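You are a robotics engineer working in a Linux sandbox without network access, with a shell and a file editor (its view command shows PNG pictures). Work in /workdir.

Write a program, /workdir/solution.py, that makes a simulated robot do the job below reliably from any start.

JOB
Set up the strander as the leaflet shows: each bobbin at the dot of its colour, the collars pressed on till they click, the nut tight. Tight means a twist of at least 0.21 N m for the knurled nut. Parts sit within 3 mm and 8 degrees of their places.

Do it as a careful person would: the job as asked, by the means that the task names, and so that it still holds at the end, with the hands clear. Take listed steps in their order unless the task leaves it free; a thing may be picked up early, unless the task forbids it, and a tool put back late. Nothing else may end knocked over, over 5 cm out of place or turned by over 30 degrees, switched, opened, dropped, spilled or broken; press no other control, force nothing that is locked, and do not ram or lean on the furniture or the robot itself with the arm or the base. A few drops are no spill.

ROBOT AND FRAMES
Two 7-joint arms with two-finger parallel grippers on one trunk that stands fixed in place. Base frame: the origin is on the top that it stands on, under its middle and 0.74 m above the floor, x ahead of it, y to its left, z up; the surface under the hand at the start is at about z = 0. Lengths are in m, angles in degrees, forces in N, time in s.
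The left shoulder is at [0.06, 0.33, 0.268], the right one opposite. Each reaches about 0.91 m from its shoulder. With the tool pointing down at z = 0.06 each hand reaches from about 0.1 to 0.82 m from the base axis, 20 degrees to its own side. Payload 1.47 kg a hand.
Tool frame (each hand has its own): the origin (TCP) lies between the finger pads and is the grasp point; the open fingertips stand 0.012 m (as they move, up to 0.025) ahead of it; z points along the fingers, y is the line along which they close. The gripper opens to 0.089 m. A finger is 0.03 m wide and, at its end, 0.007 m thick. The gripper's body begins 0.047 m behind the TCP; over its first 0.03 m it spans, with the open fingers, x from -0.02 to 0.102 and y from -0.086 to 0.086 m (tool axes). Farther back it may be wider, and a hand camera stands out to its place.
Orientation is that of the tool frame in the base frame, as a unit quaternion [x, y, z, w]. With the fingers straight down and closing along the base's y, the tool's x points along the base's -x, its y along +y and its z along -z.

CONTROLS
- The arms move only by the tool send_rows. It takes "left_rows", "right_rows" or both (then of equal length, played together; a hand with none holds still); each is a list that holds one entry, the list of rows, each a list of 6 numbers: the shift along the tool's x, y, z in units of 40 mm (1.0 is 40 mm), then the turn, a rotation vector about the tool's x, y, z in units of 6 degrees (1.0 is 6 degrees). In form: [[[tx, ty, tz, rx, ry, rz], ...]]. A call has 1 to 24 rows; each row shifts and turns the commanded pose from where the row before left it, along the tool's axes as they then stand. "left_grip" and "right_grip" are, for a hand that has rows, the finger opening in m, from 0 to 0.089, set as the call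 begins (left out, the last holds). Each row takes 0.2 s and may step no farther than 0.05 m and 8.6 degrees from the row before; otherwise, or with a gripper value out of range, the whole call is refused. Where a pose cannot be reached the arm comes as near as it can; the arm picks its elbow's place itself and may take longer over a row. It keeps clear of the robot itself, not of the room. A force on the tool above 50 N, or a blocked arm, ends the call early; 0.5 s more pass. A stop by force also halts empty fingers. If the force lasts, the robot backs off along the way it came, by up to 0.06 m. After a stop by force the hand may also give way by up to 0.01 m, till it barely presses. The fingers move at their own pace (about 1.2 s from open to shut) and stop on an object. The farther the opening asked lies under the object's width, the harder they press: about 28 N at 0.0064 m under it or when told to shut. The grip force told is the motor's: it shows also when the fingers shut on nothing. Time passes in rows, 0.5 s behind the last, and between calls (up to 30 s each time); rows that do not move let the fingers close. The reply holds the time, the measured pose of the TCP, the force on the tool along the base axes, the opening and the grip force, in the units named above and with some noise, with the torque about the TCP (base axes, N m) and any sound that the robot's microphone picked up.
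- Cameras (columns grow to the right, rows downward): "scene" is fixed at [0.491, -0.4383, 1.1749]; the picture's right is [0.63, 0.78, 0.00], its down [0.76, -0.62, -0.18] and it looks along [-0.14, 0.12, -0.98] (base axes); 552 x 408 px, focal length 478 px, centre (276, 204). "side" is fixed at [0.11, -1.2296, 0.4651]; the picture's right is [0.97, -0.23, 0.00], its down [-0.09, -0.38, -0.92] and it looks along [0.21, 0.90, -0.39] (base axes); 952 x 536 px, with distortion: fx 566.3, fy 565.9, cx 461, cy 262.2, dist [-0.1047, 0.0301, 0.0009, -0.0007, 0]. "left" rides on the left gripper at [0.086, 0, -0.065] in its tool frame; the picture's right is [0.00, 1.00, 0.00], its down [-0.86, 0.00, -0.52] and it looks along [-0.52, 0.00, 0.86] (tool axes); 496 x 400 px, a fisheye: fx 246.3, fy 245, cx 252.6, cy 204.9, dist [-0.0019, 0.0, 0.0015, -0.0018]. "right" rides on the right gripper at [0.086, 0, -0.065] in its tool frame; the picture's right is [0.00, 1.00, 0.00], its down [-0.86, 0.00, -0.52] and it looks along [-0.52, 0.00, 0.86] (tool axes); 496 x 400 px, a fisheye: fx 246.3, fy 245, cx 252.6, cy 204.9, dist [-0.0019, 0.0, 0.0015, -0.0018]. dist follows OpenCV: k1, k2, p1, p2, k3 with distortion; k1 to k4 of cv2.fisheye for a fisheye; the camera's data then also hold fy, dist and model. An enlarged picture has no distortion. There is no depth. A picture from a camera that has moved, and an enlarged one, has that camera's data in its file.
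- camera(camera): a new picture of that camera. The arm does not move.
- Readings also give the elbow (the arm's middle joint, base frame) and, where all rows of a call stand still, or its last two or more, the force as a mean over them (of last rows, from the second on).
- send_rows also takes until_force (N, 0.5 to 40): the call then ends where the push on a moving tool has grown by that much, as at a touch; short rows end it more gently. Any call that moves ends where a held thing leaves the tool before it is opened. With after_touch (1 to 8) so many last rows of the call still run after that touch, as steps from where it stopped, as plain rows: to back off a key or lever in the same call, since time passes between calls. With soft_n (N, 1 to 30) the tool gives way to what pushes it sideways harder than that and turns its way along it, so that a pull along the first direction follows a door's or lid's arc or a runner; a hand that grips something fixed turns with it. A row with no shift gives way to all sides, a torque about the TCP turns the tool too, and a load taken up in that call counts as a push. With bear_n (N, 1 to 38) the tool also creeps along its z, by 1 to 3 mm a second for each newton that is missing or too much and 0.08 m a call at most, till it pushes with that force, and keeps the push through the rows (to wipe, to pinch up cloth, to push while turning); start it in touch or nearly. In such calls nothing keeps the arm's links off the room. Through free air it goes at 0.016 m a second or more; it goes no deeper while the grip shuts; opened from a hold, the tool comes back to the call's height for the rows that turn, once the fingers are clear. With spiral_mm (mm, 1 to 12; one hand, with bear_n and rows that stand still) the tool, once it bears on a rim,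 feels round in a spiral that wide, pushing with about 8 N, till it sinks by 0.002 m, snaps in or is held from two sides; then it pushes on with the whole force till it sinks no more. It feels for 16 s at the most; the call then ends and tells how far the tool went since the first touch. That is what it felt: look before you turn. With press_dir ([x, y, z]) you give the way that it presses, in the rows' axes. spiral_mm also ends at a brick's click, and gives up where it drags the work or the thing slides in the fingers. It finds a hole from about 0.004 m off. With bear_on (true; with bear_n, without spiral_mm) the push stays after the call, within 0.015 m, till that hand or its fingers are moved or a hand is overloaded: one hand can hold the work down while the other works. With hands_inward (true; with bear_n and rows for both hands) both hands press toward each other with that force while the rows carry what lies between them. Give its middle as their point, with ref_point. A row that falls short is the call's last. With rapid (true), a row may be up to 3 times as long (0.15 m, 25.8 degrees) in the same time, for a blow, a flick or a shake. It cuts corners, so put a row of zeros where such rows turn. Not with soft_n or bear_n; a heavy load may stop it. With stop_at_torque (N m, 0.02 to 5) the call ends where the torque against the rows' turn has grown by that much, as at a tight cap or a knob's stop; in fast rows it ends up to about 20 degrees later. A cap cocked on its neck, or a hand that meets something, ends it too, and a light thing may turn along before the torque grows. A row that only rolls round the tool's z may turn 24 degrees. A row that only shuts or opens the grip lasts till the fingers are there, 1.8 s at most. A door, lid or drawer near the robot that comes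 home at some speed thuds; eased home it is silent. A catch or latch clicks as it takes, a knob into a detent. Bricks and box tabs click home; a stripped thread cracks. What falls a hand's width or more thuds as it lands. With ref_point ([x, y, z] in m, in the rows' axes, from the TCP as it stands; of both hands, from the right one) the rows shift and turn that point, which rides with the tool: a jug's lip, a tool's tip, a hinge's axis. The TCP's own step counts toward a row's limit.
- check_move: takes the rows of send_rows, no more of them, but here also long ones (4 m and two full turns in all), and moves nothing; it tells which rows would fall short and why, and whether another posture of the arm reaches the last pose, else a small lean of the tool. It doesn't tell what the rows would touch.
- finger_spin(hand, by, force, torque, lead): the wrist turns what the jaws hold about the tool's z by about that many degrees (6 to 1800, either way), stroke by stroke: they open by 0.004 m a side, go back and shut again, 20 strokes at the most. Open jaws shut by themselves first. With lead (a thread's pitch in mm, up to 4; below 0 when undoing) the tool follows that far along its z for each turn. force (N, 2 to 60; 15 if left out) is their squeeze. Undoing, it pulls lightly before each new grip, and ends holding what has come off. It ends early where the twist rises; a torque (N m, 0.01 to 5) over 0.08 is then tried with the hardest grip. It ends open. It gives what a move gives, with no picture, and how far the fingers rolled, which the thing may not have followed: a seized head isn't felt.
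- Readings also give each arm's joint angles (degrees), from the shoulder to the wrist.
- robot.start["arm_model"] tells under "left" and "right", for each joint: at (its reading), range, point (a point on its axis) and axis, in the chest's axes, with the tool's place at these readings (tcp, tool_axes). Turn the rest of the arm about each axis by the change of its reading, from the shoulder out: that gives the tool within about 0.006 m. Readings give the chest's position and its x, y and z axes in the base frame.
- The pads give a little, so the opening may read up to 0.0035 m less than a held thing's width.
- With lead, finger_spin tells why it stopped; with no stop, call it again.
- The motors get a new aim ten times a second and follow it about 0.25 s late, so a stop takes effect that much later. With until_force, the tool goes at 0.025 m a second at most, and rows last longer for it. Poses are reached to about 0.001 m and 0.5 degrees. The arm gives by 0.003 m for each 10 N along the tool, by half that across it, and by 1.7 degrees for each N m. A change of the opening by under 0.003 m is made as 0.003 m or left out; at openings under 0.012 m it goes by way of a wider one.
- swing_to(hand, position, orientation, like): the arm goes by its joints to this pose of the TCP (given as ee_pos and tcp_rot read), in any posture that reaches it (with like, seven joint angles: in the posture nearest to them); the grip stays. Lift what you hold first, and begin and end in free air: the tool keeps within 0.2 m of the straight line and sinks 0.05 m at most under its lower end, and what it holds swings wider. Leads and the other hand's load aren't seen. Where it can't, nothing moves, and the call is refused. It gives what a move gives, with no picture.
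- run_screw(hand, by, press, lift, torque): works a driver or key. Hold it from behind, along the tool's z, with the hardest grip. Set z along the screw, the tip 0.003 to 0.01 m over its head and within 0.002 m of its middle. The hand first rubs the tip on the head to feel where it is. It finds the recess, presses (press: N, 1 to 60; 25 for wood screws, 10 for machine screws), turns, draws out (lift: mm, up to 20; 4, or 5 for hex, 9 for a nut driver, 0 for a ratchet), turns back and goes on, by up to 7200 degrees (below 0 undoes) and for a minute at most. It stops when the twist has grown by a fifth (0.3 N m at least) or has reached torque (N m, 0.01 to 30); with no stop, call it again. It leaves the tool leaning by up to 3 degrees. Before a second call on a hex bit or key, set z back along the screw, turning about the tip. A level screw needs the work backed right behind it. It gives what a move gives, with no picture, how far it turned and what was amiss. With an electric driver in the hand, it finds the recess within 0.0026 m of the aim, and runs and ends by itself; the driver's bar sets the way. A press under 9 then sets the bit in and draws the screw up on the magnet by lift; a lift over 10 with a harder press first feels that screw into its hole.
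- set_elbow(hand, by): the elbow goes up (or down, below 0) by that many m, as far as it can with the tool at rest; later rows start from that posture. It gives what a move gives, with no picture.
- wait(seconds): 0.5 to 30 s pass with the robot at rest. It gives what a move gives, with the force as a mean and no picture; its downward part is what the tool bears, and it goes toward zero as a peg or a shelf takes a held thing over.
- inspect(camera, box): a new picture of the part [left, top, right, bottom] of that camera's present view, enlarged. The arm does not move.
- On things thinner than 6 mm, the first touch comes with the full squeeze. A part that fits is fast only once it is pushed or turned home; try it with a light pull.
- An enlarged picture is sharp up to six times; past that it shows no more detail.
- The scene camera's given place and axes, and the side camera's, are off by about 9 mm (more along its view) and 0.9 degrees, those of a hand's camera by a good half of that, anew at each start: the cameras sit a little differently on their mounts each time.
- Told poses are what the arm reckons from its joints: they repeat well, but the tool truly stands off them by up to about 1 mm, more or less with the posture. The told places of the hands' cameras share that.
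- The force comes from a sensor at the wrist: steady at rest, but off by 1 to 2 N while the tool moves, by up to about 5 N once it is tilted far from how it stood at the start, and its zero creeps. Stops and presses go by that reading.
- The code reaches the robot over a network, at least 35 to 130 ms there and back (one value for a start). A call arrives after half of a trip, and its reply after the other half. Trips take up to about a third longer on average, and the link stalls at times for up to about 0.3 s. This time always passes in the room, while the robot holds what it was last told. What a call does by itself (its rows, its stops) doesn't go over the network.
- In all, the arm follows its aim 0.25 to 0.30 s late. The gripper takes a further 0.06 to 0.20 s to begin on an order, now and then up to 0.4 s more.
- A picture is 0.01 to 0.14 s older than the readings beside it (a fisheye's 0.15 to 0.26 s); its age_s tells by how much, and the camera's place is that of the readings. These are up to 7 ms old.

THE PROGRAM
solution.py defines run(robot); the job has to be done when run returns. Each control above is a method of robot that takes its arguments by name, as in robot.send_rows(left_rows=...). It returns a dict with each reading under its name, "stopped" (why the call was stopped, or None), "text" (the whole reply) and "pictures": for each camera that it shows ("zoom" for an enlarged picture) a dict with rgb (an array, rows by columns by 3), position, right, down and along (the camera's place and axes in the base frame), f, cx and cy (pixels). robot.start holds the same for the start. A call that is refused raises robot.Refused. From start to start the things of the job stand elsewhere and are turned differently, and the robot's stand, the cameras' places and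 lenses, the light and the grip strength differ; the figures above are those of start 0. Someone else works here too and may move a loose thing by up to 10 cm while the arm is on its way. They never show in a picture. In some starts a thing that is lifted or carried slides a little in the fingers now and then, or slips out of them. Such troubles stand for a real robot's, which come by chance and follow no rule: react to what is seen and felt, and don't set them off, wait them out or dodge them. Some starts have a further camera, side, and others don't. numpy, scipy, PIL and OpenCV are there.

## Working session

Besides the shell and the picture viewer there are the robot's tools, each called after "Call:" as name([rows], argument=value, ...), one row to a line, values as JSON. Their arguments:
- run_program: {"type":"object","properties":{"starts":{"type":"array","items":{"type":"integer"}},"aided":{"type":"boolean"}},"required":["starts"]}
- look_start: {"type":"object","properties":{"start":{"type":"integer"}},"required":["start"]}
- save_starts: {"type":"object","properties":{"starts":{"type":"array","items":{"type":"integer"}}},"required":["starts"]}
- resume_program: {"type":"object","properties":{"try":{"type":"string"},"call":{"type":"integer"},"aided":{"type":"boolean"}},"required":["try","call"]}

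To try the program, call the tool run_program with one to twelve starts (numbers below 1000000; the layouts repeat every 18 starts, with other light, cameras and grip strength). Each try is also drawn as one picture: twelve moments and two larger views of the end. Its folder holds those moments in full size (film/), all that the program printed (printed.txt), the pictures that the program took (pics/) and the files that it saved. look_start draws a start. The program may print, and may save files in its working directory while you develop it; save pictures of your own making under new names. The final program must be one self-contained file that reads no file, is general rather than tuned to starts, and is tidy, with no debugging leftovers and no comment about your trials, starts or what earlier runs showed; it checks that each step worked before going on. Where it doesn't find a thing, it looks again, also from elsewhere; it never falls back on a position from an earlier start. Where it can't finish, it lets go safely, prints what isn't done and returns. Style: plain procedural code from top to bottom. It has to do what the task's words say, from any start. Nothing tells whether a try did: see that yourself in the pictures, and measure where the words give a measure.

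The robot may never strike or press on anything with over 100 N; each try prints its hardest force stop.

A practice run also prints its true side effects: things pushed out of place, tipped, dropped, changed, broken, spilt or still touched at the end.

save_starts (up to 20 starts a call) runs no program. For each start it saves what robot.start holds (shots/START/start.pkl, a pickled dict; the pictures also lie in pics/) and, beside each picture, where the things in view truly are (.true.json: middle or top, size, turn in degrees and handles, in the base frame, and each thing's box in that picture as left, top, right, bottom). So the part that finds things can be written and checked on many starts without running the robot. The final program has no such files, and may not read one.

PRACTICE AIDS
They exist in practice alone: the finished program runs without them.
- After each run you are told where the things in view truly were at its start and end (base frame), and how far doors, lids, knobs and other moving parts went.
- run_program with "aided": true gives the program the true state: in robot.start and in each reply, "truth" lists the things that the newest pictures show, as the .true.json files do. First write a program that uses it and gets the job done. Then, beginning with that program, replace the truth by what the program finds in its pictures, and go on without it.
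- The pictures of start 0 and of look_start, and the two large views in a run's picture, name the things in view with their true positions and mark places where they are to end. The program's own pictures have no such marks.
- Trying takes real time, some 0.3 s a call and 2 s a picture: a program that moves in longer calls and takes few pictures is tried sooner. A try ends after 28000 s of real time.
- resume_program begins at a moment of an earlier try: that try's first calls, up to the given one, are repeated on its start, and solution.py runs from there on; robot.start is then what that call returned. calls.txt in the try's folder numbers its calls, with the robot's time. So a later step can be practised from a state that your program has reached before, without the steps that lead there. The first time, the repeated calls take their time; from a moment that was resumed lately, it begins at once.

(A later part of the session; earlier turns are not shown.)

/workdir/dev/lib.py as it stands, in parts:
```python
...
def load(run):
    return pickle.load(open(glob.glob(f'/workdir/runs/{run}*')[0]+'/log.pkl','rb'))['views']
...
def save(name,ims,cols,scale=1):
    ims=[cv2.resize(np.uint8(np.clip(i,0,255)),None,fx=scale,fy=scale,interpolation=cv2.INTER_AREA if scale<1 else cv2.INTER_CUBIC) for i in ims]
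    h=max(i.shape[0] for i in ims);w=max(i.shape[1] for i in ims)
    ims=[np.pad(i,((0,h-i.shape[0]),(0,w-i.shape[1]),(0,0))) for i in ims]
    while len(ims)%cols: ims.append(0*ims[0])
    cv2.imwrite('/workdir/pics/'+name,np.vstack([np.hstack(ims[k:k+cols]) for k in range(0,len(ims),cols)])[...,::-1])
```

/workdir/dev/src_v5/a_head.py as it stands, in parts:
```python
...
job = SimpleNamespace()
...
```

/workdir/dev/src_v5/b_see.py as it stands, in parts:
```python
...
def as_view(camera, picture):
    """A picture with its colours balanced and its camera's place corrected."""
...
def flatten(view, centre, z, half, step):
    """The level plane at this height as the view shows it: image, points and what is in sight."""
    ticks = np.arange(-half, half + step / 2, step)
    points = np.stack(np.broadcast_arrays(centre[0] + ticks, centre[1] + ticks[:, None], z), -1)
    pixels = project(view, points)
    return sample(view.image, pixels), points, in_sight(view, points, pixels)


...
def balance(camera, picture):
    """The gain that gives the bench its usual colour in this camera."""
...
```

Call:
run_program(starts=[108,110,112,113,115,120,123])

```text
start 108: the program ran to its end; ended at 1256 s after 877 calls; force stops 0; side effects: none; picture: runs/026_start108/film.png
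truly, at the start (base frame, m): red core bobbin middle [0.435, -0.11, 0.025], turned 43.0 degrees; blue core bobbin middle [0.182, -0.038, 0.025], turned 56.0 degrees; yellow core bobbin middle [0.331, 0.079, 0.025], turned -159.0 degrees; green core bobbin middle [0.543, 0.009, 0.025], turned 21.0 degrees; brown core bobbin middle [0.223, 0.085, 0.025], turned 39.0 degrees; white core bobbin middle [0.271, -0.008, 0.025], turned -78.0 degrees; lay plate middle [0.459, -0.696, 0.009], turned -98.0 degrees; die bridge middle [0.148, -0.581, 0.008], turned -54.0 degrees; closing die middle [0.451, -0.46, 0.011], turned 164.0 degrees; locking collar middle [0.235, -0.374, 0.008], turned 63.0 degrees; locking collar middle [0.422, -0.407, 0.008], turned -20.0 degrees; locking collar middle [0.406, -0.517, 0.008], turned -179.0 degrees; locking collar middle [0.283, -0.501, 0.008], turned 165.0 degrees; locking collar middle [0.347, -0.452, 0.008], turned -177.0 degrees; locking collar middle [0.446, -0.564, 0.008], turned -126.0 degrees; knurled nut middle [0.61, -0.555, 0.011], turned 39.0 degrees
truly, at the end (base frame, m): red core bobbin middle [0.237, -0.25, 0.065], turned 42.0 degrees; blue core bobbin middle [0.281, -0.326, 0.065], turned 71.0 degrees; yellow core bobbin middle [0.368, -0.326, 0.065], turned -159.0 degrees; green core bobbin middle [0.412, -0.25, 0.065], turned 6.0 degrees; brown core bobbin middle [0.369, -0.174, 0.065], turned 39.0 degrees; white core bobbin middle [0.28, -0.174, 0.065], turned -48.0 degrees; lay plate middle [0.325, -0.25, 0.134], turned -90.0 degrees; die bridge middle [0.325, -0.251, 0.193], turned -90.0 degrees; closing die middle [0.325, -0.251, 0.203], turned 165.0 degrees; locking collar middle [0.369, -0.174, 0.099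], turned 152.0 degrees; locking collar middle [0.369, -0.326, 0.099], turned -20.0 degrees; locking collar middle [0.237, -0.25, 0.099], turned -179.0 degrees; locking collar middle [0.281, -0.326, 0.099], turned 166.0 degrees; locking collar middle [0.413, -0.25, 0.099], turned -177.0 degrees; locking collar middle [0.281, -0.174, 0.099], turned -111.0 degrees; knurled nut middle [0.325, -0.25, 0.153], turned 21.0 degrees
The strander is set up.

start 110: the program ran to its end; ended at 1473 s after 937 calls; force stops 0; side effects: none; picture: runs/026_start110/film.png
truly, at the start (base frame, m): red core bobbin middle [0.421, 0.155, 0.025], turned 151.0 degrees; blue core bobbin middle [0.233, 0.125, 0.025], turned -145.0 degrees; yellow core bobbin middle [0.347, 0.313, 0.025], turned -119.0 degrees; green core bobbin middle [0.586, 0.277, 0.025], turned -120.0 degrees; brown core bobbin middle [0.219, 0.272, 0.025], turned 3.0 degrees; white core bobbin middle [0.333, 0.212, 0.025], turned -117.0 degrees; lay plate middle [0.451, -0.234, 0.009], turned 11.0 degrees; die bridge middle [0.327, -0.555, 0.008], turned -157.0 degrees; closing die middle [0.363, -0.426, 0.011], turned -140.0 degrees; locking collar middle [0.184, -0.094, 0.008], turned 123.0 degrees; locking collar middle [0.184, -0.269, 0.008], turned 37.0 degrees; locking collar middle [0.29, -0.369, 0.008], turned 172.0 degrees; locking collar middle [0.304, -0.238, 0.008], turned 160.0 degrees; locking collar middle [0.297, -0.294, 0.008], turned 149.0 degrees; locking collar middle [0.353, -0.298, 0.008], turned 145.0 degrees; knurled nut middle [0.488, -0.346, 0.011], turned 22.0 degrees
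truly, at the end (base frame, m): red core bobbin middle [0.237, -0.05, 0.065], turned 121.0 degrees; blue core bobbin middle [0.281, -0.126, 0.065], turned -146.0 degrees; yellow core bobbin middle [0.369, -0.126, 0.065], turned -134.0 degrees; green core bobbin middle [0.413, -0.05, 0.065], turned -90.0 degrees; brown core bobbin middle [0.369, 0.026, 0.065], turned 3.0 degrees; white core bobbin middle [0.281, 0.026, 0.065], turned -87.0 degrees; lay plate middle [0.325, -0.05, 0.134], turned 30.0 degrees; die bridge middle [0.325, -0.05, 0.193], turned -90.0 degrees; closing die middle [0.325, -0.049, 0.203], turned -140.0 degrees; locking collar middle [0.281, -0.126, 0.099], turned 138.0 degrees; locking collar middle [0.369, 0.026, 0.099], turned 36.0 degrees; locking collar middle [0.369, -0.126, 0.099], turned -173.0 degrees; locking collar middle [0.413, -0.05, 0.099], turned 161.0 degrees; locking collar middle [0.237, -0.05, 0.099], turned 149.0 degrees; locking collar middle [0.281, 0.026, 0.099], turned 161.0 degrees; knurled nut middle [0.325, -0.05, 0.153], turned 3.0 degrees
Trying again: the fingers missed the collar.
The strander is set up.

start 112: the program ran to its end; ended at 7650 s after 5198 calls; force stops 0; side effects: none; picture: runs/026_start112/film.png
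truly, at the start (base frame, m): red core bobbin middle [0.464, 0.332, 0.025], turned -177.0 degrees; blue core bobbin middle [0.182, 0.145, 0.025], turned -166.0 degrees; yellow core bobbin middle [0.237, 0.234, 0.025], turned 106.0 degrees; green core bobbin middle [0.433, 0.424, 0.025], turned 148.0 degrees; brown core bobbin middle [0.283, 0.373, 0.025], turned 121.0 degrees; white core bobbin middle [0.381, 0.301, 0.025], turned -33.0 degrees; lay plate middle [0.434, -0.216, 0.009], turned -86.0 degrees; die bridge middle [0.277, -0.42, 0.008], turned -160.0 degrees; closing die middle [0.432, -0.116, 0.011], turned -4.0 degrees; locking collar middle [0.211, -0.176, 0.008], turned -157.0 degrees; locking collar middle [0.21, -0.222, 0.008], turned 178.0 degrees; locking collar middle [0.315, -0.313, 0.008], turned 160.0 degrees; locking collar middle [0.413, -0.055, 0.008], turned 44.0 degrees; locking collar middle [0.351, -0.24, 0.008], turned 160.0 degrees; locking collar middle [0.267, -0.313, 0.008], turned -126.0 degrees; knurled nut middle [0.552, -0.318, 0.011], turned -36.0 degrees
truly, at the end (base frame, m): red core bobbin middle [0.237, 0.049, 0.065], turned 168.0 degrees; blue core bobbin middle [0.282, -0.026, 0.065], turned -136.0 degrees; yellow core bobbin middle [0.37, -0.027, 0.065], turned 105.0 degrees; green core bobbin middle [0.433, 0.424, 0.025], turned 148.0 degrees; brown core bobbin middle [0.283, 0.373, 0.025], turned 121.0 degrees; white core bobbin middle [0.281, 0.126, 0.065], turned -33.0 degrees; lay plate middle [0.434, -0.216, 0.009], turned -86.0 degrees; die bridge middle [0.277, -0.42, 0.008], turned -160.0 degrees; closing die middle [0.432, -0.116, 0.011], turned -4.0 degrees; locking collar middle [0.211, -0.176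, 0.008], turned -157.0 degrees; locking collar middle [0.21, -0.222, 0.008], turned 178.0 degrees; locking collar middle [0.315, -0.313, 0.008], turned 160.0 degrees; locking collar middle [0.413, -0.055, 0.008], turned 44.0 degrees; locking collar middle [0.351, -0.24, 0.008], turned 160.0 degrees; locking collar middle [0.267, -0.313, 0.008], turned -126.0 degrees; knurled nut middle [0.552, -0.318, 0.011], turned -36.0 degrees
Trying again: the red bobbin is not to be found.
Trying again: the blue bobbin is not to be found.
Trying again: the yellow bobbin is not to be found.
Trying again: the yellow bobbin is not to be found.
Trying again: the green bobbin is not to be found.
Trying again: the green bobbin is not to be found.
Trying again: the brown bobbin is not to be found.
Trying again: the brown bobbin is not to be found.
Trying again: the white bobbin is not to be found.
Trying again: the white bobbin is not to be found.
Trying again: the yellow bobbin is not to be found.
Trying again: the yellow bobbin is not to be found.
Trying again: the green bobbin is not to be found.
Trying again: the green bobbin is not to be found.
Trying again: the brown bobbin is not to be found.
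Trying again: the brown bobbin is not to be found.
Trying again: the white bobbin is not to be found.
Trying again: the green bobbin is not to be found.
Giving up: the green bobbin is not to be found. Not done: green bobbin, brown bobbin, collar, collar, collar, collar, collar, collar, plate, nut, bridge, die.

start 113: the program ran to its end; ended at 1382 s after 889 calls; force stops 0; side effects: none; picture: runs/026_start113/film.png
truly, at the start (base frame, m): red core bobbin middle [0.436, 0.15, 0.025], turned 158.0 degrees; blue core bobbin middle [0.199, 0.329, 0.025], turned -147.0 degrees; yellow core bobbin middle [0.412, 0.353, 0.025], turned -176.0 degrees; green core bobbin middle [0.429, 0.439, 0.025], turned 106.0 degrees; brown core bobbin middle [0.149, 0.436, 0.025], turned -109.0 degrees; white core bobbin middle [0.334, 0.289, 0.025], turned 163.0 degrees; lay plate middle [0.488, -0.191, 0.009], turned 65.0 degrees; die bridge middle [0.164, 0.05, 0.008], turned 99.0 degrees; closing die middle [0.167, -0.299, 0.011], turned -172.0 degrees; locking collar middle [0.39, -0.167, 0.008], turned -165.0 degrees; locking collar middle [0.202, -0.157, 0.008], turned -172.0 degrees; locking collar middle [0.27, -0.241, 0.008], turned -165.0 degrees; locking collar middle [0.237, -0.107, 0.008], turned 172.0 degrees; locking collar middle [0.311, -0.188, 0.008], turned -171.0 degrees; locking collar middle [0.449, -0.324, 0.008], turned 19.0 degrees; knurled nut middle [0.347, -0.338, 0.011], turned 46.0 degrees
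truly, at the end (base frame, m): red core bobbin middle [0.237, 0.05, 0.065], turned 84.0 degrees; blue core bobbin middle [0.282, -0.026, 0.065], turned 63.0 degrees; yellow core bobbin middle [0.369, -0.026, 0.065], turned -176.0 degrees; green core bobbin middle [0.413, 0.049, 0.065], turned 121.0 degrees; brown core bobbin middle [0.37, 0.126, 0.065], turned -140.0 degrees; white core bobbin middle [0.282, 0.126, 0.065], turned -167.0 degrees; lay plate middle [0.325, 0.05, 0.134], turned 90.0 degrees; die bridge middle [0.325, 0.049, 0.193], turned 90.0 degrees; closing die middle [0.326, 0.049, 0.203], turned -171.0 degrees; locking collar middle [0.281, 0.126, 0.099], turned -166.0 degrees; locking collar middle [0.413, 0.05, 0.099], turned -172.0 degrees; locking collar middle [0.369, -0.026, 0.099], turned -166.0 degrees; locking collar middle [0.369, 0.126, 0.099], turned -142.0 degrees; locking collar middle [0.237, 0.05, 0.099], turned -170.0 degrees; locking collar middle [0.281, -0.026, 0.099], turned 33.0 degrees; knurled nut middle [0.325, 0.05, 0.153], turned 28.0 degrees
The strander is set up.

start 115: the program ran to its end; ended at 2200 s after 1495 calls; force stops 0; side effects: none; picture: runs/026_start115/film.png
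truly, at the start (base frame, m): red core bobbin middle [0.545, 0.342, 0.025], turned 169.0 degrees; blue core bobbin middle [0.107, 0.153, 0.025], turned -117.0 degrees; yellow core bobbin middle [0.27, 0.258, 0.025], turned 171.0 degrees; green core bobbin middle [0.389, 0.383, 0.025], turned 171.0 degrees; brown core bobbin middle [0.284, 0.371, 0.025], turned 104.0 degrees; white core bobbin middle [0.378, 0.251, 0.025], turned 94.0 degrees; lay plate middle [0.53, -0.253, 0.009], turned -78.0 degrees; die bridge middle [0.141, -0.13, 0.008], turned 81.0 degrees; closing die middle [0.301, -0.456, 0.011], turned -52.0 degrees; locking collar middle [0.252, -0.147, 0.008], turned -126.0 degrees; locking collar middle [0.307, -0.199, 0.008], turned 143.0 degrees; locking collar middle [0.258, -0.316, 0.008], turned -171.0 degrees; locking collar middle [0.306, -0.138, 0.008], turned -180.0 degrees; locking collar middle [0.257, -0.237, 0.008], turned -162.0 degrees; locking collar middle [0.397, -0.235, 0.008], turned 105.0 degrees; knurled nut middle [0.498, -0.371, 0.011], turned 46.0 degrees
truly, at the end (base frame, m): red core bobbin middle [0.237, 0.05, 0.065], turned -41.0 degrees; blue core bobbin middle [0.281, -0.027, 0.065], turned 150.0 degrees; yellow core bobbin middle [0.37, -0.026, 0.065], turned 129.0 degrees; green core bobbin middle [0.413, 0.049, 0.065], turned 145.0 degrees; brown core bobbin middle [0.369, 0.126, 0.065], turned 119.0 degrees; white core bobbin middle [0.281, 0.127, 0.065], turned 122.0 degrees; lay plate middle [0.325, 0.05, 0.134], turned -90.0 degrees; die bridge middle [0.356, -0.104, 0.038], turned -66.0 degrees; closing die middle [0.301, -0.456, 0.011], turned -52.0 degrees; locking collar middle [0.369, -0.026, 0.099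], turned -111.0 degrees; locking collar middle [0.237, 0.05, 0.099], turned 144.0 degrees; locking collar middle [0.413, 0.05, 0.099], turned -172.0 degrees; locking collar middle [0.369, 0.126, 0.099], turned 180.0 degrees; locking collar middle [0.281, -0.026, 0.099], turned -176.0 degrees; locking collar middle [0.281, 0.126, 0.099], turned 105.0 degrees; knurled nut middle [0.325, 0.05, 0.153], turned 28.0 degrees
Trying again: the right hand was stopped in row 2 (right hand): the held thing left the tool; the commanded pose is now the measured one.
Trying again: the green bobbin is not where it was.
Trying again: the left hand was stopped in row 2 (left hand): the held thing left the tool; the commanded pose is now the measured one.
Trying again: the bridge sits askew in the fingers.
Trying again: the right hand was stopped in row 9 (right hand): the held thing left the tool; the commanded pose is now the measured one.
Trying again: the bridge is not to be found.
Trying again: the bridge is not to be found.
Trying again: the bridge is not to be found.
Giving up: the bridge is not to be found. Not done: bridge, die.

start 120: the program ran to its end; ended at 1316 s after 911 calls; force stops 0; side effects: none; picture: runs/026_start120/film.png
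truly, at the start (base frame, m): red core bobbin middle [0.44, -0.112, 0.025], turned 168.0 degrees; blue core bobbin middle [0.213, -0.096, 0.025], turned -173.0 degrees; yellow core bobbin middle [0.367, 0.097, 0.025], turned 161.0 degrees; green core bobbin middle [0.43, -0.02, 0.025], turned -96.0 degrees; brown core bobbin middle [0.169, -0.009, 0.025], turned 145.0 degrees; white core bobbin middle [0.325, 0.0, 0.025], turned -123.0 degrees; lay plate middle [0.63, -0.583, 0.009], turned -62.0 degrees; die bridge middle [0.208, -0.746, 0.008], turned 162.0 degrees; closing die middle [0.19, -0.483, 0.011], turned -21.0 degrees; locking collar middle [0.24, -0.371, 0.008], turned -159.0 degrees; locking collar middle [0.316, -0.434, 0.008], turned -142.0 degrees; locking collar middle [0.146, -0.524, 0.008], turned 7.0 degrees; locking collar middle [0.47, -0.341, 0.008], turned -109.0 degrees; locking collar middle [0.372, -0.452, 0.008], turned 157.0 degrees; locking collar middle [0.382, -0.541, 0.008], turned -84.0 degrees; knurled nut middle [0.438, -0.467, 0.011], turned 152.0 degrees
truly, at the end (base frame, m): red core bobbin middle [0.236, -0.25, 0.065], turned 153.0 degrees; blue core bobbin middle [0.281, -0.326, 0.065], turned 145.0 degrees; yellow core bobbin middle [0.369, -0.326, 0.065], turned 160.0 degrees; green core bobbin middle [0.413, -0.25, 0.065], turned -112.0 degrees; brown core bobbin middle [0.369, -0.174, 0.065], turned 144.0 degrees; white core bobbin middle [0.282, -0.174, 0.065], turned -138.0 degrees; lay plate middle [0.325, -0.25, 0.134], turned -30.0 degrees; die bridge middle [0.325, -0.25, 0.193], turned -90.0 degrees; closing die middle [0.325, -0.25, 0.203], turned -20.0 degrees; locking collar middle [0.369, -0.174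, 0.099], turned -143.0 degrees; locking collar middle [0.413, -0.25, 0.099], turned -148.0 degrees; locking collar middle [0.237, -0.25, 0.099], turned 63.0 degrees; locking collar middle [0.369, -0.326, 0.099], turned -53.0 degrees; locking collar middle [0.281, -0.326, 0.099], turned 157.0 degrees; locking collar middle [0.281, -0.174, 0.099], turned -72.0 degrees; knurled nut middle [0.325, -0.25, 0.153], turned 135.0 degrees
Trying again: the right hand was stopped in row 2 (right hand): the held thing left the tool; the commanded pose is now the measured one.
The strander is set up.

start 123: the program ran to its end; ended at 1516 s after 991 calls; force stops 0; side effects: none; picture: runs/026_start123/film.png
truly, at the start (base frame, m): red core bobbin middle [0.716, -0.147, 0.025], turned -70.0 degrees; blue core bobbin middle [0.657, 0.173, 0.025], turned 144.0 degrees; yellow core bobbin middle [0.866, -0.011, 0.025], turned 127.0 degrees; green core bobbin middle [0.795, -0.289, 0.025], turned 172.0 degrees; brown core bobbin middle [0.812, 0.082, 0.025], turned 78.0 degrees; white core bobbin middle [0.796, -0.128, 0.025], turned 88.0 degrees; lay plate middle [0.365, -0.163, 0.009], turned -180.0 degrees; die bridge middle [0.425, 0.179, 0.008], turned -5.0 degrees; closing die middle [0.185, -0.1, 0.011], turned 0.0 degrees; locking collar middle [0.369, -0.066, 0.008], turned 104.0 degrees; locking collar middle [0.262, 0.066, 0.008], turned 71.0 degrees; locking collar middle [0.202, 0.103, 0.008], turned -106.0 degrees; locking collar middle [0.325, -0.018, 0.008], turned 172.0 degrees; locking collar middle [0.272, -0.159, 0.008], turned 105.0 degrees; locking collar middle [0.229, 0.004, 0.008], turned -141.0 degrees; knurled nut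 middle [0.129, -0.134, 0.011], turned 51.0 degrees
truly, at the end (base frame, m): red core bobbin middle [0.55, 0.063, 0.065], turned -25.0 degrees; blue core bobbin middle [0.474, 0.019, 0.065], turned 144.0 degrees; yellow core bobbin middle [0.474, -0.068, 0.065], turned 52.0 degrees; green core bobbin middle [0.551, -0.112, 0.065], turned -68.0 degrees; brown core bobbin middle [0.626, -0.069, 0.065], turned 78.0 degrees; white core bobbin middle [0.626, 0.019, 0.065], turned 74.0 degrees; lay plate middle [0.55, -0.025, 0.134], turned -180.0 degrees; die bridge middle [0.55, -0.025, 0.193], turned 0.0 degrees; closing die middle [0.55, -0.025, 0.203], turned -1.0 degrees; locking collar middle [0.626, -0.069, 0.099], turned 104.0 degrees; locking collar middle [0.474, 0.019, 0.099], turned 72.0 degrees; locking collar middle [0.474, -0.069, 0.099], turned -107.0 degrees; locking collar middle [0.55, -0.113, 0.099], turned 168.0 degrees; locking collar middle [0.626, 0.019, 0.099], turned 106.0 degrees; locking collar middle [0.55, 0.063, 0.099], turned -142.0 degrees; knurled nut middle [0.55, -0.025, 0.153], turned 34.0 degrees
Trying again: the right hand was stopped in row 1 (right hand): the arm was blocked (forearm on something outside); the commanded pose is now the measured one.
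Trying again: the right hand was stopped in row 9 (right hand): the arm was blocked (forearm on something outside); the commanded pose is now the measured one.
Trying again: the right hand was stopped in row 5 (right hand): the held thing left the tool; the commanded pose is now the measured one.
The strander is set up.
```

```bash
cd /workdir && ls runs/026_start112 | head; ls runs/026_start112/pics | head -30; ls runs/026_start112/pics | wc -l; head -30 runs/026_start112/calls.txt | cut -c1-200
```

```text
calls.txt
film
film.png
pics
printed.txt
solution.py
000_left.json
000_left.png
000_right.json
000_right.png
000_scene.json
000_scene.png
000_side.json
000_side.png
018_left.json
018_left.png
020_zoom.json
020_zoom.png
027_zoom.json
027_zoom.png
033_zoom.json
033_zoom.png
040_zoom.json
040_zoom.png
047_zoom.json
047_zoom.png
053_zoom.json
053_zoom.png
060_zoom.json
060_zoom.png
078_right.json
078_right.png
080_zoom.json
080_zoom.png
087_zoom.json
087_zoom.png
1526
1 2.0 s check_move
2 5.5 s send_rows
3 6.5 s set_elbow
4 9.9 s send_rows
5 11.0 s set_elbow
6 14.3 s send_rows
7 15.8 s set_elbow
8 16.6 s send_rows
9 16.7 s check_move
10 19.7 s send_rows
11 22.2 s send_rows
12 23.0 s send_rows
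13 24.0 s wait
14 24.1 s camera
15 25.4 s wait
16 25.5 s inspect
17 26.3 s check_move
18 29.3 s send_rows
19 30.3 s set_elbow
20 31.0 s send_rows
21 32.1 s wait
22 32.1 s inspect
23 33.2 s check_move
24 35.7 s send_rows
25 36.5 s send_rows
26 37.5 s wait
27 37.6 s inspect
28 38.5 s check_move
29 39.3 s send_rows
30 42.2 s send_rows
```

View /workdir/runs/026_start112/film.png

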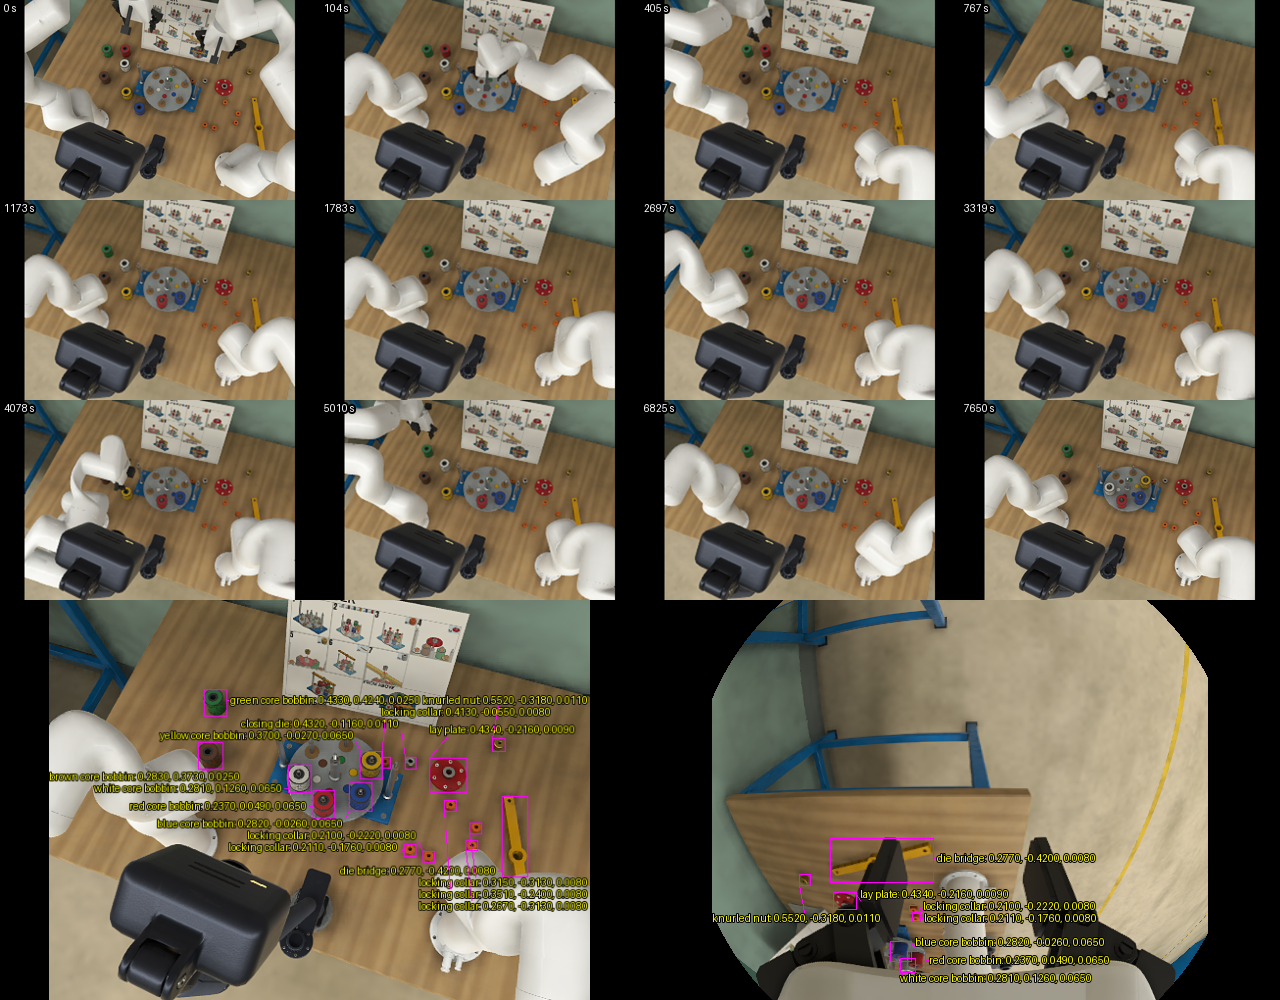

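```bash
cd /workdir && cat dev/lib.py; ls runs/026_start112/pics | grep left.png | head -12; cat runs/026_start112/pics/018_left.json; python3 -c "
from PIL import Image
import glob
fs=['000_left','000_right','018_left','078_right']+[f.split('/')[-1][:-4] for f in sorted(glob.glob('runs/026_start112/pics/*_left.png'))[2:4]]
ims=[Image.open('runs/026_start112/pics/%s.png'%f) for f in fs]
print(fs)
W=Image.new('RGB',(496*3,800))
for i,im in enumerate(ims): W.paste(im,(496*(i%3),400*(i//3)))
W.save('pics/m.png')"
```

```text
import pickle,json,glob,sys,time,os,copy
exec(''.join(open(f).read()+'\n' for f in sorted(glob.glob('/workdir/src/*.py'))))
np.set_printoptions(precision=4, suppress=True, linewidth=200)
job.shoulder={'left':np.array([.06,.33,.268]),'right':np.array([.06,-.33,.268])}
def load(run):
    return pickle.load(open(glob.glob(f'/workdir/runs/{run}*')[0]+'/log.pkl','rb'))['views']
def restore(v,mount=None):
    job.gain=v['gain'];job.mount=mount or v['mount'];job.__dict__.update(pickle.loads(v['state']))
    for p in (job.seated or [])+(job.loose or []): p.pitch=getattr(p,'pitch',0)
    return as_view(v['camera'],v['picture'])
def save(name,ims,cols,scale=1):
    ims=[cv2.resize(np.uint8(np.clip(i,0,255)),None,fx=scale,fy=scale,interpolation=cv2.INTER_AREA if scale<1 else cv2.INTER_CUBIC) for i in ims]
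    h=max(i.shape[0] for i in ims);w=max(i.shape[1] for i in ims)
    ims=[np.pad(i,((0,h-i.shape[0]),(0,w-i.shape[1]),(0,0))) for i in ims]
    while len(ims)%cols: ims.append(0*ims[0])
    cv2.imwrite('/workdir/pics/'+name,np.vstack([np.hstack(ims[k:k+cols]) for k in range(0,len(ims),cols)])[...,::-1])
000_left.png
018_left.png
1035_left.png
1040_left.png
1162_left.png
1173_left.png
1180_left.png
1215_left.png
1226_left.png
1233_left.png
1270_left.png
1305_left.png
{"position": [0.422, -0.038, 0.3847], "right": [-0.705, -0.7092, -0.0015], "down": [-0.6074, 0.6026, 0.5176], "along": [-0.3663, 0.3657, -0.8557], "f": 246.3, "cx": 252.6, "cy": 204.9, "fy": 245.0, "dist": [-0.0019, 0.0, 0.0015, -0.0018], "model": "fisheye", "age_s": 0.236}['000_left', '000_right', '018_left', '078_right', '1035_left', '1040_left']
```

View /workdir/pics/m.png

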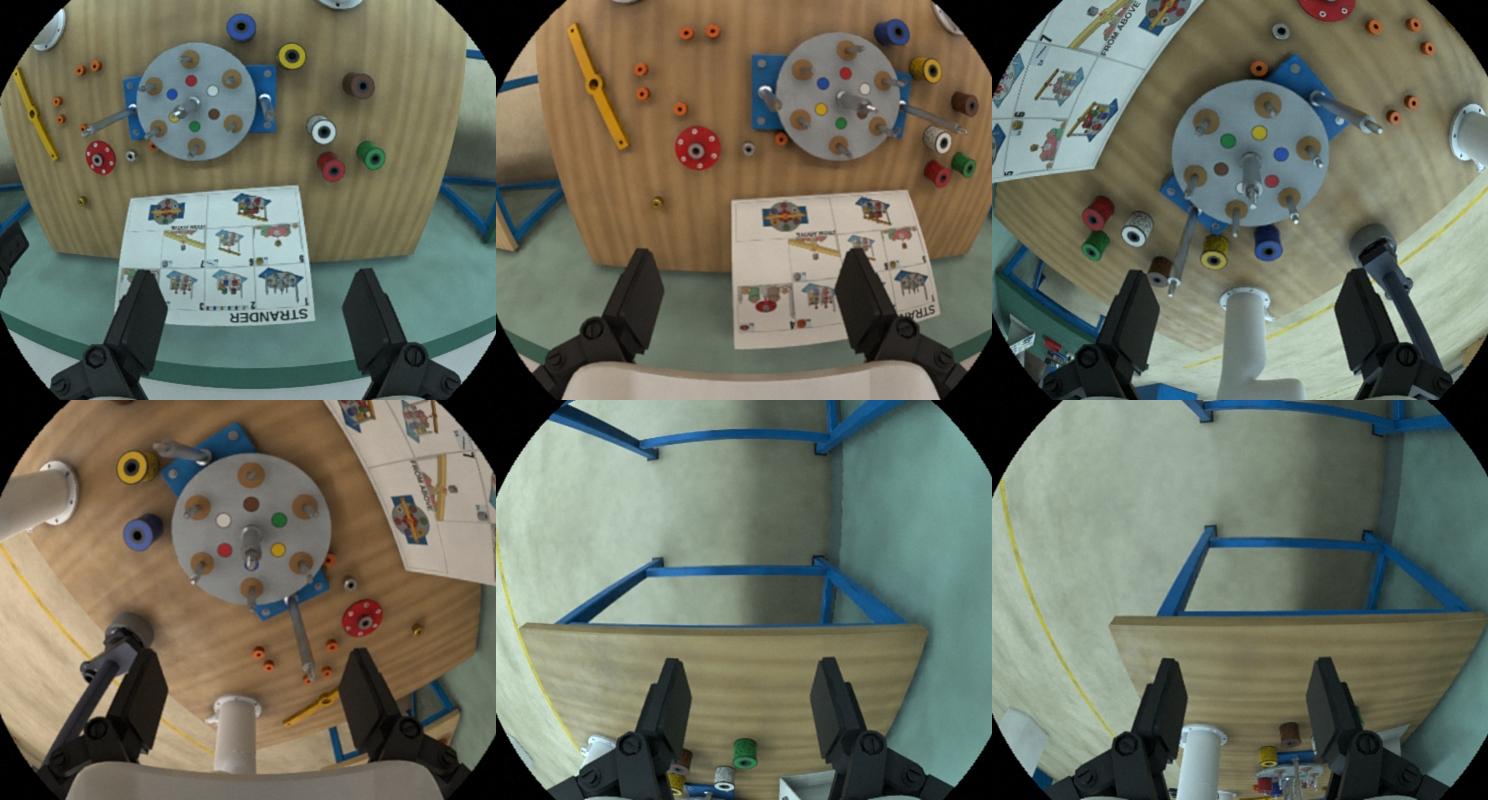

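```bash
cd /workdir && cat > dev/t16.py <<'E'
exec(open('/workdir/dev/lib.py').read())
def pic(f):
    p=json.load(open(f+'.json')); p['rgb']=cv2.imread(f+'.png')[...,::-1]; return p
job.gain={};job.mount={}
for cam in ('scene','left','right'):
    p=pic('runs/026_start112/pics/000_'+cam)
    image,_,seen=flatten(as_view(cam,p),(0.3,p['position'][1]/2),0.0,0.4,0.008)
    r,g,b=np.moveaxis(image,-1,0)
    wood = seen & (r > 1.15 * g) & (g > 1.22 * b) & (r > 40)
    print(cam,seen.sum(),wood.sum(),np.median(image[wood],0),np.median(image[seen],0),balance(cam,p))
E
python3 dev/t16.py; ls shots | wc -l; ls shots/1
```

```text
scene 10005 5791 [124.9902  98.584   64.7305] [123.4736 100.4531  68.6396] [1.2801 1.2172 1.1587]
left 7252 116 [100.8057  70.6626  46.6113] [114.0625 110.6875  83.2324] [1.5872 1.6982 1.6091]
right 6346 4348 [129.9385  98.8867  64.3125] [128.9248 101.1074  68.2891] [1.2314 1.2135 1.1662]
42
pics
start.pkl
```

Call:
save_starts(starts=[112,2001,2002,2003,2004,2005,2006,2007,2008,2009,2010,2011,2012,2013,2014,2015,2016,2017,2018,2019])

```text
shots/112: start.pkl, pics/000_scene.true.json, pics/000_right.true.json, pics/000_left.true.json, pics/000_side.true.json
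shots/2001: start.pkl, pics/000_scene.true.json, pics/000_right.true.json, pics/000_left.true.json, pics/000_side.true.json
shots/2002: start.pkl, pics/000_scene.true.json, pics/000_right.true.json, pics/000_left.true.json, pics/000_side.true.json
shots/2003: start.pkl, pics/000_scene.true.json, pics/000_right.true.json, pics/000_left.true.json, pics/000_side.true.json
shots/2004: start.pkl, pics/000_scene.true.json, pics/000_right.true.json, pics/000_left.true.json, pics/000_side.true.json
shots/2005: start.pkl, pics/000_scene.true.json, pics/000_right.true.json, pics/000_left.true.json, pics/000_side.true.json
shots/2006: start.pkl, pics/000_scene.true.json, pics/000_right.true.json, pics/000_left.true.json, pics/000_side.true.json
shots/2007: start.pkl, pics/000_scene.true.json, pics/000_right.true.json, pics/000_left.true.json, pics/000_side.true.json
shots/2008: start.pkl, pics/000_scene.true.json, pics/000_right.true.json, pics/000_left.true.json, pics/000_side.true.json
shots/2009: start.pkl, pics/000_scene.true.json, pics/000_right.true.json, pics/000_left.true.json, pics/000_side.true.json
shots/2010: start.pkl, pics/000_scene.true.json, pics/000_right.true.json, pics/000_left.true.json, pics/000_side.true.json
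shots/2011: start.pkl, pics/000_scene.true.json, pics/000_right.true.json, pics/000_left.true.json, pics/000_side.true.json
shots/2012: start.pkl, pics/000_scene.true.json, pics/000_right.true.json, pics/000_left.true.json, pics/000_side.true.json
shots/2013: start.pkl, pics/000_scene.true.json, pics/000_right.true.json, pics/000_left.true.json, pics/000_side.true.json
shots/2014: start.pkl, pics/000_scene.true.json, pics/000_right.true.json, pics/000_left.true.json, pics/000_side.true.json
shots/2015: start.pkl, pics/000_scene.true.json, pics/000_right.true.json, pics/000_left.true.json, pics/000_side.true.json
shots/2016: start.pkl, pics/000_scene.true.json, pics/000_right.true.json, pics/000_left.true.json, pics/000_side.true.json
shots/2017: start.pkl, pics/000_scene.true.json, pics/000_right.true.json, pics/000_left.true.json, pics/000_side.true.json
shots/2018: start.pkl, pics/000_scene.true.json, pics/000_right.true.json, pics/000_left.true.json, pics/000_side.true.json
shots/2019: start.pkl, pics/000_scene.true.json, pics/000_right.true.json, pics/000_left.true.json, pics/000_side.true.json
```

Call:
save_starts(starts=[2020,2021,2022,2023,2024,2025,2026,2027,2028,2029,2030,2031,2032,2033,2034,2035,2036,2037,2038,2039])

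```text
shots/2020: start.pkl, pics/000_scene.true.json, pics/000_right.true.json, pics/000_left.true.json, pics/000_side.true.json
shots/2021: start.pkl, pics/000_scene.true.json, pics/000_right.true.json, pics/000_left.true.json, pics/000_side.true.json
shots/2022: start.pkl, pics/000_scene.true.json, pics/000_right.true.json, pics/000_left.true.json, pics/000_side.true.json
shots/2023: start.pkl, pics/000_scene.true.json, pics/000_right.true.json, pics/000_left.true.json, pics/000_side.true.json
shots/2024: start.pkl, pics/000_scene.true.json, pics/000_right.true.json, pics/000_left.true.json, pics/000_side.true.json
shots/2025: start.pkl, pics/000_scene.true.json, pics/000_right.true.json, pics/000_left.true.json, pics/000_side.true.json
shots/2026: start.pkl, pics/000_scene.true.json, pics/000_right.true.json, pics/000_left.true.json, pics/000_side.true.json
shots/2027: start.pkl, pics/000_scene.true.json, pics/000_right.true.json, pics/000_left.true.json, pics/000_side.true.json
shots/2028: start.pkl, pics/000_scene.true.json, pics/000_right.true.json, pics/000_left.true.json, pics/000_side.true.json
shots/2029: start.pkl, pics/000_scene.true.json, pics/000_right.true.json, pics/000_left.true.json, pics/000_side.true.json
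shots/2030: start.pkl, pics/000_scene.true.json, pics/000_right.true.json, pics/000_left.true.json, pics/000_side.true.json
shots/2031: start.pkl, pics/000_scene.true.json, pics/000_right.true.json, pics/000_left.true.json, pics/000_side.true.json
shots/2032: start.pkl, pics/000_scene.true.json, pics/000_right.true.json, pics/000_left.true.json, pics/000_side.true.json
shots/2033: start.pkl, pics/000_scene.true.json, pics/000_right.true.json, pics/000_left.true.json, pics/000_side.true.json
shots/2034: start.pkl, pics/000_scene.true.json, pics/000_right.true.json, pics/000_left.true.json, pics/000_side.true.json
shots/2035: start.pkl, pics/000_scene.true.json, pics/000_right.true.json, pics/000_left.true.json, pics/000_side.true.json
shots/2036: start.pkl, pics/000_scene.true.json, pics/000_right.true.json, pics/000_left.true.json, pics/000_side.true.json
shots/2037: start.pkl, pics/000_scene.true.json, pics/000_right.true.json, pics/000_left.true.json, pics/000_side.true.json
shots/2038: start.pkl, pics/000_scene.true.json, pics/000_right.true.json, pics/000_left.true.json, pics/000_side.true.json
shots/2039: start.pkl, pics/000_scene.true.json, pics/000_right.true.json, pics/000_left.true.json, pics/000_side.true.json
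```

Call:
save_starts(starts=[2040,2041,2042,2043,2044,2045,2046,2047,2048,2049,2050,2051,2052,2053,2054,2055,2056,2057,2058,2059])

```text
shots/2040: start.pkl, pics/000_scene.true.json, pics/000_right.true.json, pics/000_left.true.json, pics/000_side.true.json
shots/2041: start.pkl, pics/000_scene.true.json, pics/000_right.true.json, pics/000_left.true.json, pics/000_side.true.json
shots/2042: start.pkl, pics/000_scene.true.json, pics/000_right.true.json, pics/000_left.true.json, pics/000_side.true.json
shots/2043: start.pkl, pics/000_scene.true.json, pics/000_right.true.json, pics/000_left.true.json, pics/000_side.true.json
shots/2044: start.pkl, pics/000_scene.true.json, pics/000_right.true.json, pics/000_left.true.json, pics/000_side.true.json
shots/2045: start.pkl, pics/000_scene.true.json, pics/000_right.true.json, pics/000_left.true.json, pics/000_side.true.json
shots/2046: start.pkl, pics/000_scene.true.json, pics/000_right.true.json, pics/000_left.true.json, pics/000_side.true.json
shots/2047: start.pkl, pics/000_scene.true.json, pics/000_right.true.json, pics/000_left.true.json, pics/000_side.true.json
shots/2048: start.pkl, pics/000_scene.true.json, pics/000_right.true.json, pics/000_left.true.json, pics/000_side.true.json
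shots/2049: start.pkl, pics/000_scene.true.json, pics/000_right.true.json, pics/000_left.true.json, pics/000_side.true.json
shots/2050: start.pkl, pics/000_scene.true.json, pics/000_right.true.json, pics/000_left.true.json, pics/000_side.true.json
shots/2051: start.pkl, pics/000_scene.true.json, pics/000_right.true.json, pics/000_left.true.json, pics/000_side.true.json
shots/2052: start.pkl, pics/000_scene.true.json, pics/000_right.true.json, pics/000_left.true.json, pics/000_side.true.json
shots/2053: start.pkl, pics/000_scene.true.json, pics/000_right.true.json, pics/000_left.true.json, pics/000_side.true.json
shots/2054: start.pkl, pics/000_scene.true.json, pics/000_right.true.json, pics/000_left.true.json, pics/000_side.true.json
shots/2055: start.pkl, pics/000_scene.true.json, pics/000_right.true.json, pics/000_left.true.json, pics/000_side.true.json
shots/2056: start.pkl, pics/000_scene.true.json, pics/000_right.true.json, pics/000_left.true.json, pics/000_side.true.json
shots/2057: start.pkl, pics/000_scene.true.json, pics/000_right.true.json, pics/000_left.true.json, pics/000_side.true.json
shots/2058: start.pkl, pics/000_scene.true.json, pics/000_right.true.json, pics/000_left.true.json, pics/000_side.true.json
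shots/2059: start.pkl, pics/000_scene.true.json, pics/000_right.true.json, pics/000_left.true.json, pics/000_side.true.json
```

Call:
save_starts(starts=[2060,2061,2062,2063,2064,2065,2066,2067,2068,2069,2070,2071,2072,2073,2074,2075,2076,2077,2078,2079])

```text
shots/2060: start.pkl, pics/000_scene.true.json, pics/000_right.true.json, pics/000_left.true.json, pics/000_side.true.json
shots/2061: start.pkl, pics/000_scene.true.json, pics/000_right.true.json, pics/000_left.true.json, pics/000_side.true.json
shots/2062: start.pkl, pics/000_scene.true.json, pics/000_right.true.json, pics/000_left.true.json, pics/000_side.true.json
shots/2063: start.pkl, pics/000_scene.true.json, pics/000_right.true.json, pics/000_left.true.json, pics/000_side.true.json
shots/2064: start.pkl, pics/000_scene.true.json, pics/000_right.true.json, pics/000_left.true.json, pics/000_side.true.json
shots/2065: start.pkl, pics/000_scene.true.json, pics/000_right.true.json, pics/000_left.true.json, pics/000_side.true.json
shots/2066: start.pkl, pics/000_scene.true.json, pics/000_right.true.json, pics/000_left.true.json, pics/000_side.true.json
shots/2067: start.pkl, pics/000_scene.true.json, pics/000_right.true.json, pics/000_left.true.json, pics/000_side.true.json
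shots/2068: start.pkl, pics/000_scene.true.json, pics/000_right.true.json, pics/000_left.true.json, pics/000_side.true.json
shots/2069: start.pkl, pics/000_scene.true.json, pics/000_right.true.json, pics/000_left.true.json, pics/000_side.true.json
shots/2070: start.pkl, pics/000_scene.true.json, pics/000_right.true.json, pics/000_left.true.json, pics/000_side.true.json
shots/2071: start.pkl, pics/000_scene.true.json, pics/000_right.true.json, pics/000_left.true.json, pics/000_side.true.json
shots/2072: start.pkl, pics/000_scene.true.json, pics/000_right.true.json, pics/000_left.true.json, pics/000_side.true.json
shots/2073: start.pkl, pics/000_scene.true.json, pics/000_right.true.json, pics/000_left.true.json, pics/000_side.true.json
shots/2074: start.pkl, pics/000_scene.true.json, pics/000_right.true.json, pics/000_left.true.json, pics/000_side.true.json
shots/2075: start.pkl, pics/000_scene.true.json, pics/000_right.true.json, pics/000_left.true.json, pics/000_side.true.json
shots/2076: start.pkl, pics/000_scene.true.json, pics/000_right.true.json, pics/000_left.true.json, pics/000_side.true.json
shots/2077: start.pkl, pics/000_scene.true.json, pics/000_right.true.json, pics/000_left.true.json, pics/000_side.true.json
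shots/2078: start.pkl, pics/000_scene.true.json, pics/000_right.true.json, pics/000_left.true.json, pics/000_side.true.json
shots/2079: start.pkl, pics/000_scene.true.json, pics/000_right.true.json, pics/000_left.true.json, pics/000_side.true.json
```

Call:
save_starts(starts=[2080,2081,2082,2083,2084,2085,2086,2087,2088,2089,2090,2091,2092,2093,2094,2095,2096,2097,2098,2099])

```text
shots/2080: start.pkl, pics/000_scene.true.json, pics/000_right.true.json, pics/000_left.true.json, pics/000_side.true.json
shots/2081: start.pkl, pics/000_scene.true.json, pics/000_right.true.json, pics/000_left.true.json, pics/000_side.true.json
shots/2082: start.pkl, pics/000_scene.true.json, pics/000_right.true.json, pics/000_left.true.json, pics/000_side.true.json
shots/2083: start.pkl, pics/000_scene.true.json, pics/000_right.true.json, pics/000_left.true.json, pics/000_side.true.json
shots/2084: start.pkl, pics/000_scene.true.json, pics/000_right.true.json, pics/000_left.true.json, pics/000_side.true.json
shots/2085: start.pkl, pics/000_scene.true.json, pics/000_right.true.json, pics/000_left.true.json, pics/000_side.true.json
shots/2086: start.pkl, pics/000_scene.true.json, pics/000_right.true.json, pics/000_left.true.json, pics/000_side.true.json
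shots/2087: start.pkl, pics/000_scene.true.json, pics/000_right.true.json, pics/000_left.true.json, pics/000_side.true.json
shots/2088: start.pkl, pics/000_scene.true.json, pics/000_right.true.json, pics/000_left.true.json, pics/000_side.true.json
shots/2089: start.pkl, pics/000_scene.true.json, pics/000_right.true.json, pics/000_left.true.json, pics/000_side.true.json
shots/2090: start.pkl, pics/000_scene.true.json, pics/000_right.true.json, pics/000_left.true.json, pics/000_side.true.json
shots/2091: start.pkl, pics/000_scene.true.json, pics/000_right.true.json, pics/000_left.true.json, pics/000_side.true.json
shots/2092: start.pkl, pics/000_scene.true.json, pics/000_right.true.json, pics/000_left.true.json, pics/000_side.true.json
shots/2093: start.pkl, pics/000_scene.true.json, pics/000_right.true.json, pics/000_left.true.json, pics/000_side.true.json
shots/2094: start.pkl, pics/000_scene.true.json, pics/000_right.true.json, pics/000_left.true.json, pics/000_side.true.json
shots/2095: start.pkl, pics/000_scene.true.json, pics/000_right.true.json, pics/000_left.true.json, pics/000_side.true.json
shots/2096: start.pkl, pics/000_scene.true.json, pics/000_right.true.json, pics/000_left.true.json, pics/000_side.true.json
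shots/2097: start.pkl, pics/000_scene.true.json, pics/000_right.true.json, pics/000_left.true.json, pics/000_side.true.json
shots/2098: start.pkl, pics/000_scene.true.json, pics/000_right.true.json, pics/000_left.true.json, pics/000_side.true.json
shots/2099: start.pkl, pics/000_scene.true.json, pics/000_right.true.json, pics/000_left.true.json, pics/000_side.true.json
```

```bash
cd /workdir && for f in dev/t*.py; do echo "$f: $(wc -l < $f) $(grep -o 'strander_in\|parts_in\|find_leaflet\|dots_in' $f | sort -u | tr '\n' ' ')"; done; cat shots/112/pics/000_left.true.json | head -c 900
```

```text
dev/t1.py: 31 find_leaflet parts_in strander_in 
dev/t10.py: 6 
dev/t11.py: 17 
dev/t12.py: 17 
dev/t13.py: 10 
dev/t14.py: 16 parts_in 
dev/t15.py: 14 
dev/t16.py: 10 
dev/t2.py: 12 parts_in 
dev/t3.py: 16 
dev/t4.py: 20 
dev/t5.py: 6 
dev/t6.py: 33 
dev/t7.py: 9 
dev/t8.py: 22 
dev/t9.py: 31 
{"time_s": 0.0, "things": [{"name": "red core bobbin", "centre": [0.464, 0.332, 0.025], "size": [0.052, 0.052, 0.05], "yaw": -177.0, "tilt": 0, "foot_top_z": [0.0, 0.05], "box": [317, 151, 346, 183]}, {"name": "blue core bobbin", "centre": [0.182, 0.145, 0.025], "size": [0.052, 0.052, 0.05], "yaw": -166.0, "tilt": 0, "foot_top_z": [0.0, 0.05], "box": [225, 13, 256, 43]}, {"name": "yellow core bobbin", "centre": [0.237, 0.234, 0.025], "size": [0.052, 0.052, 0.05], "yaw": 106.0, "tilt": 0, "foot_top_z": [0.0, 0.05], "box": [275, 41, 308, 71]}, {"name": "green core bobbin", "centre": [0.433, 0.424, 0.025], "size": [0.052, 0.052, 0.05], "yaw": 148.0, "tilt": 0, "foot_top_z": [0.0, 0.05], "box": [356, 139, 387, 171]}, {"name": "brown core bobbin", "centre": [0.283, 0.373, 0.025], "size": [0.052, 0.052, 0.05], "yaw": 121.0, "tilt": 0, "foot_top_z": [0.0, 0.05], "box": [341, 70, 377, 102]}, {"n
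```

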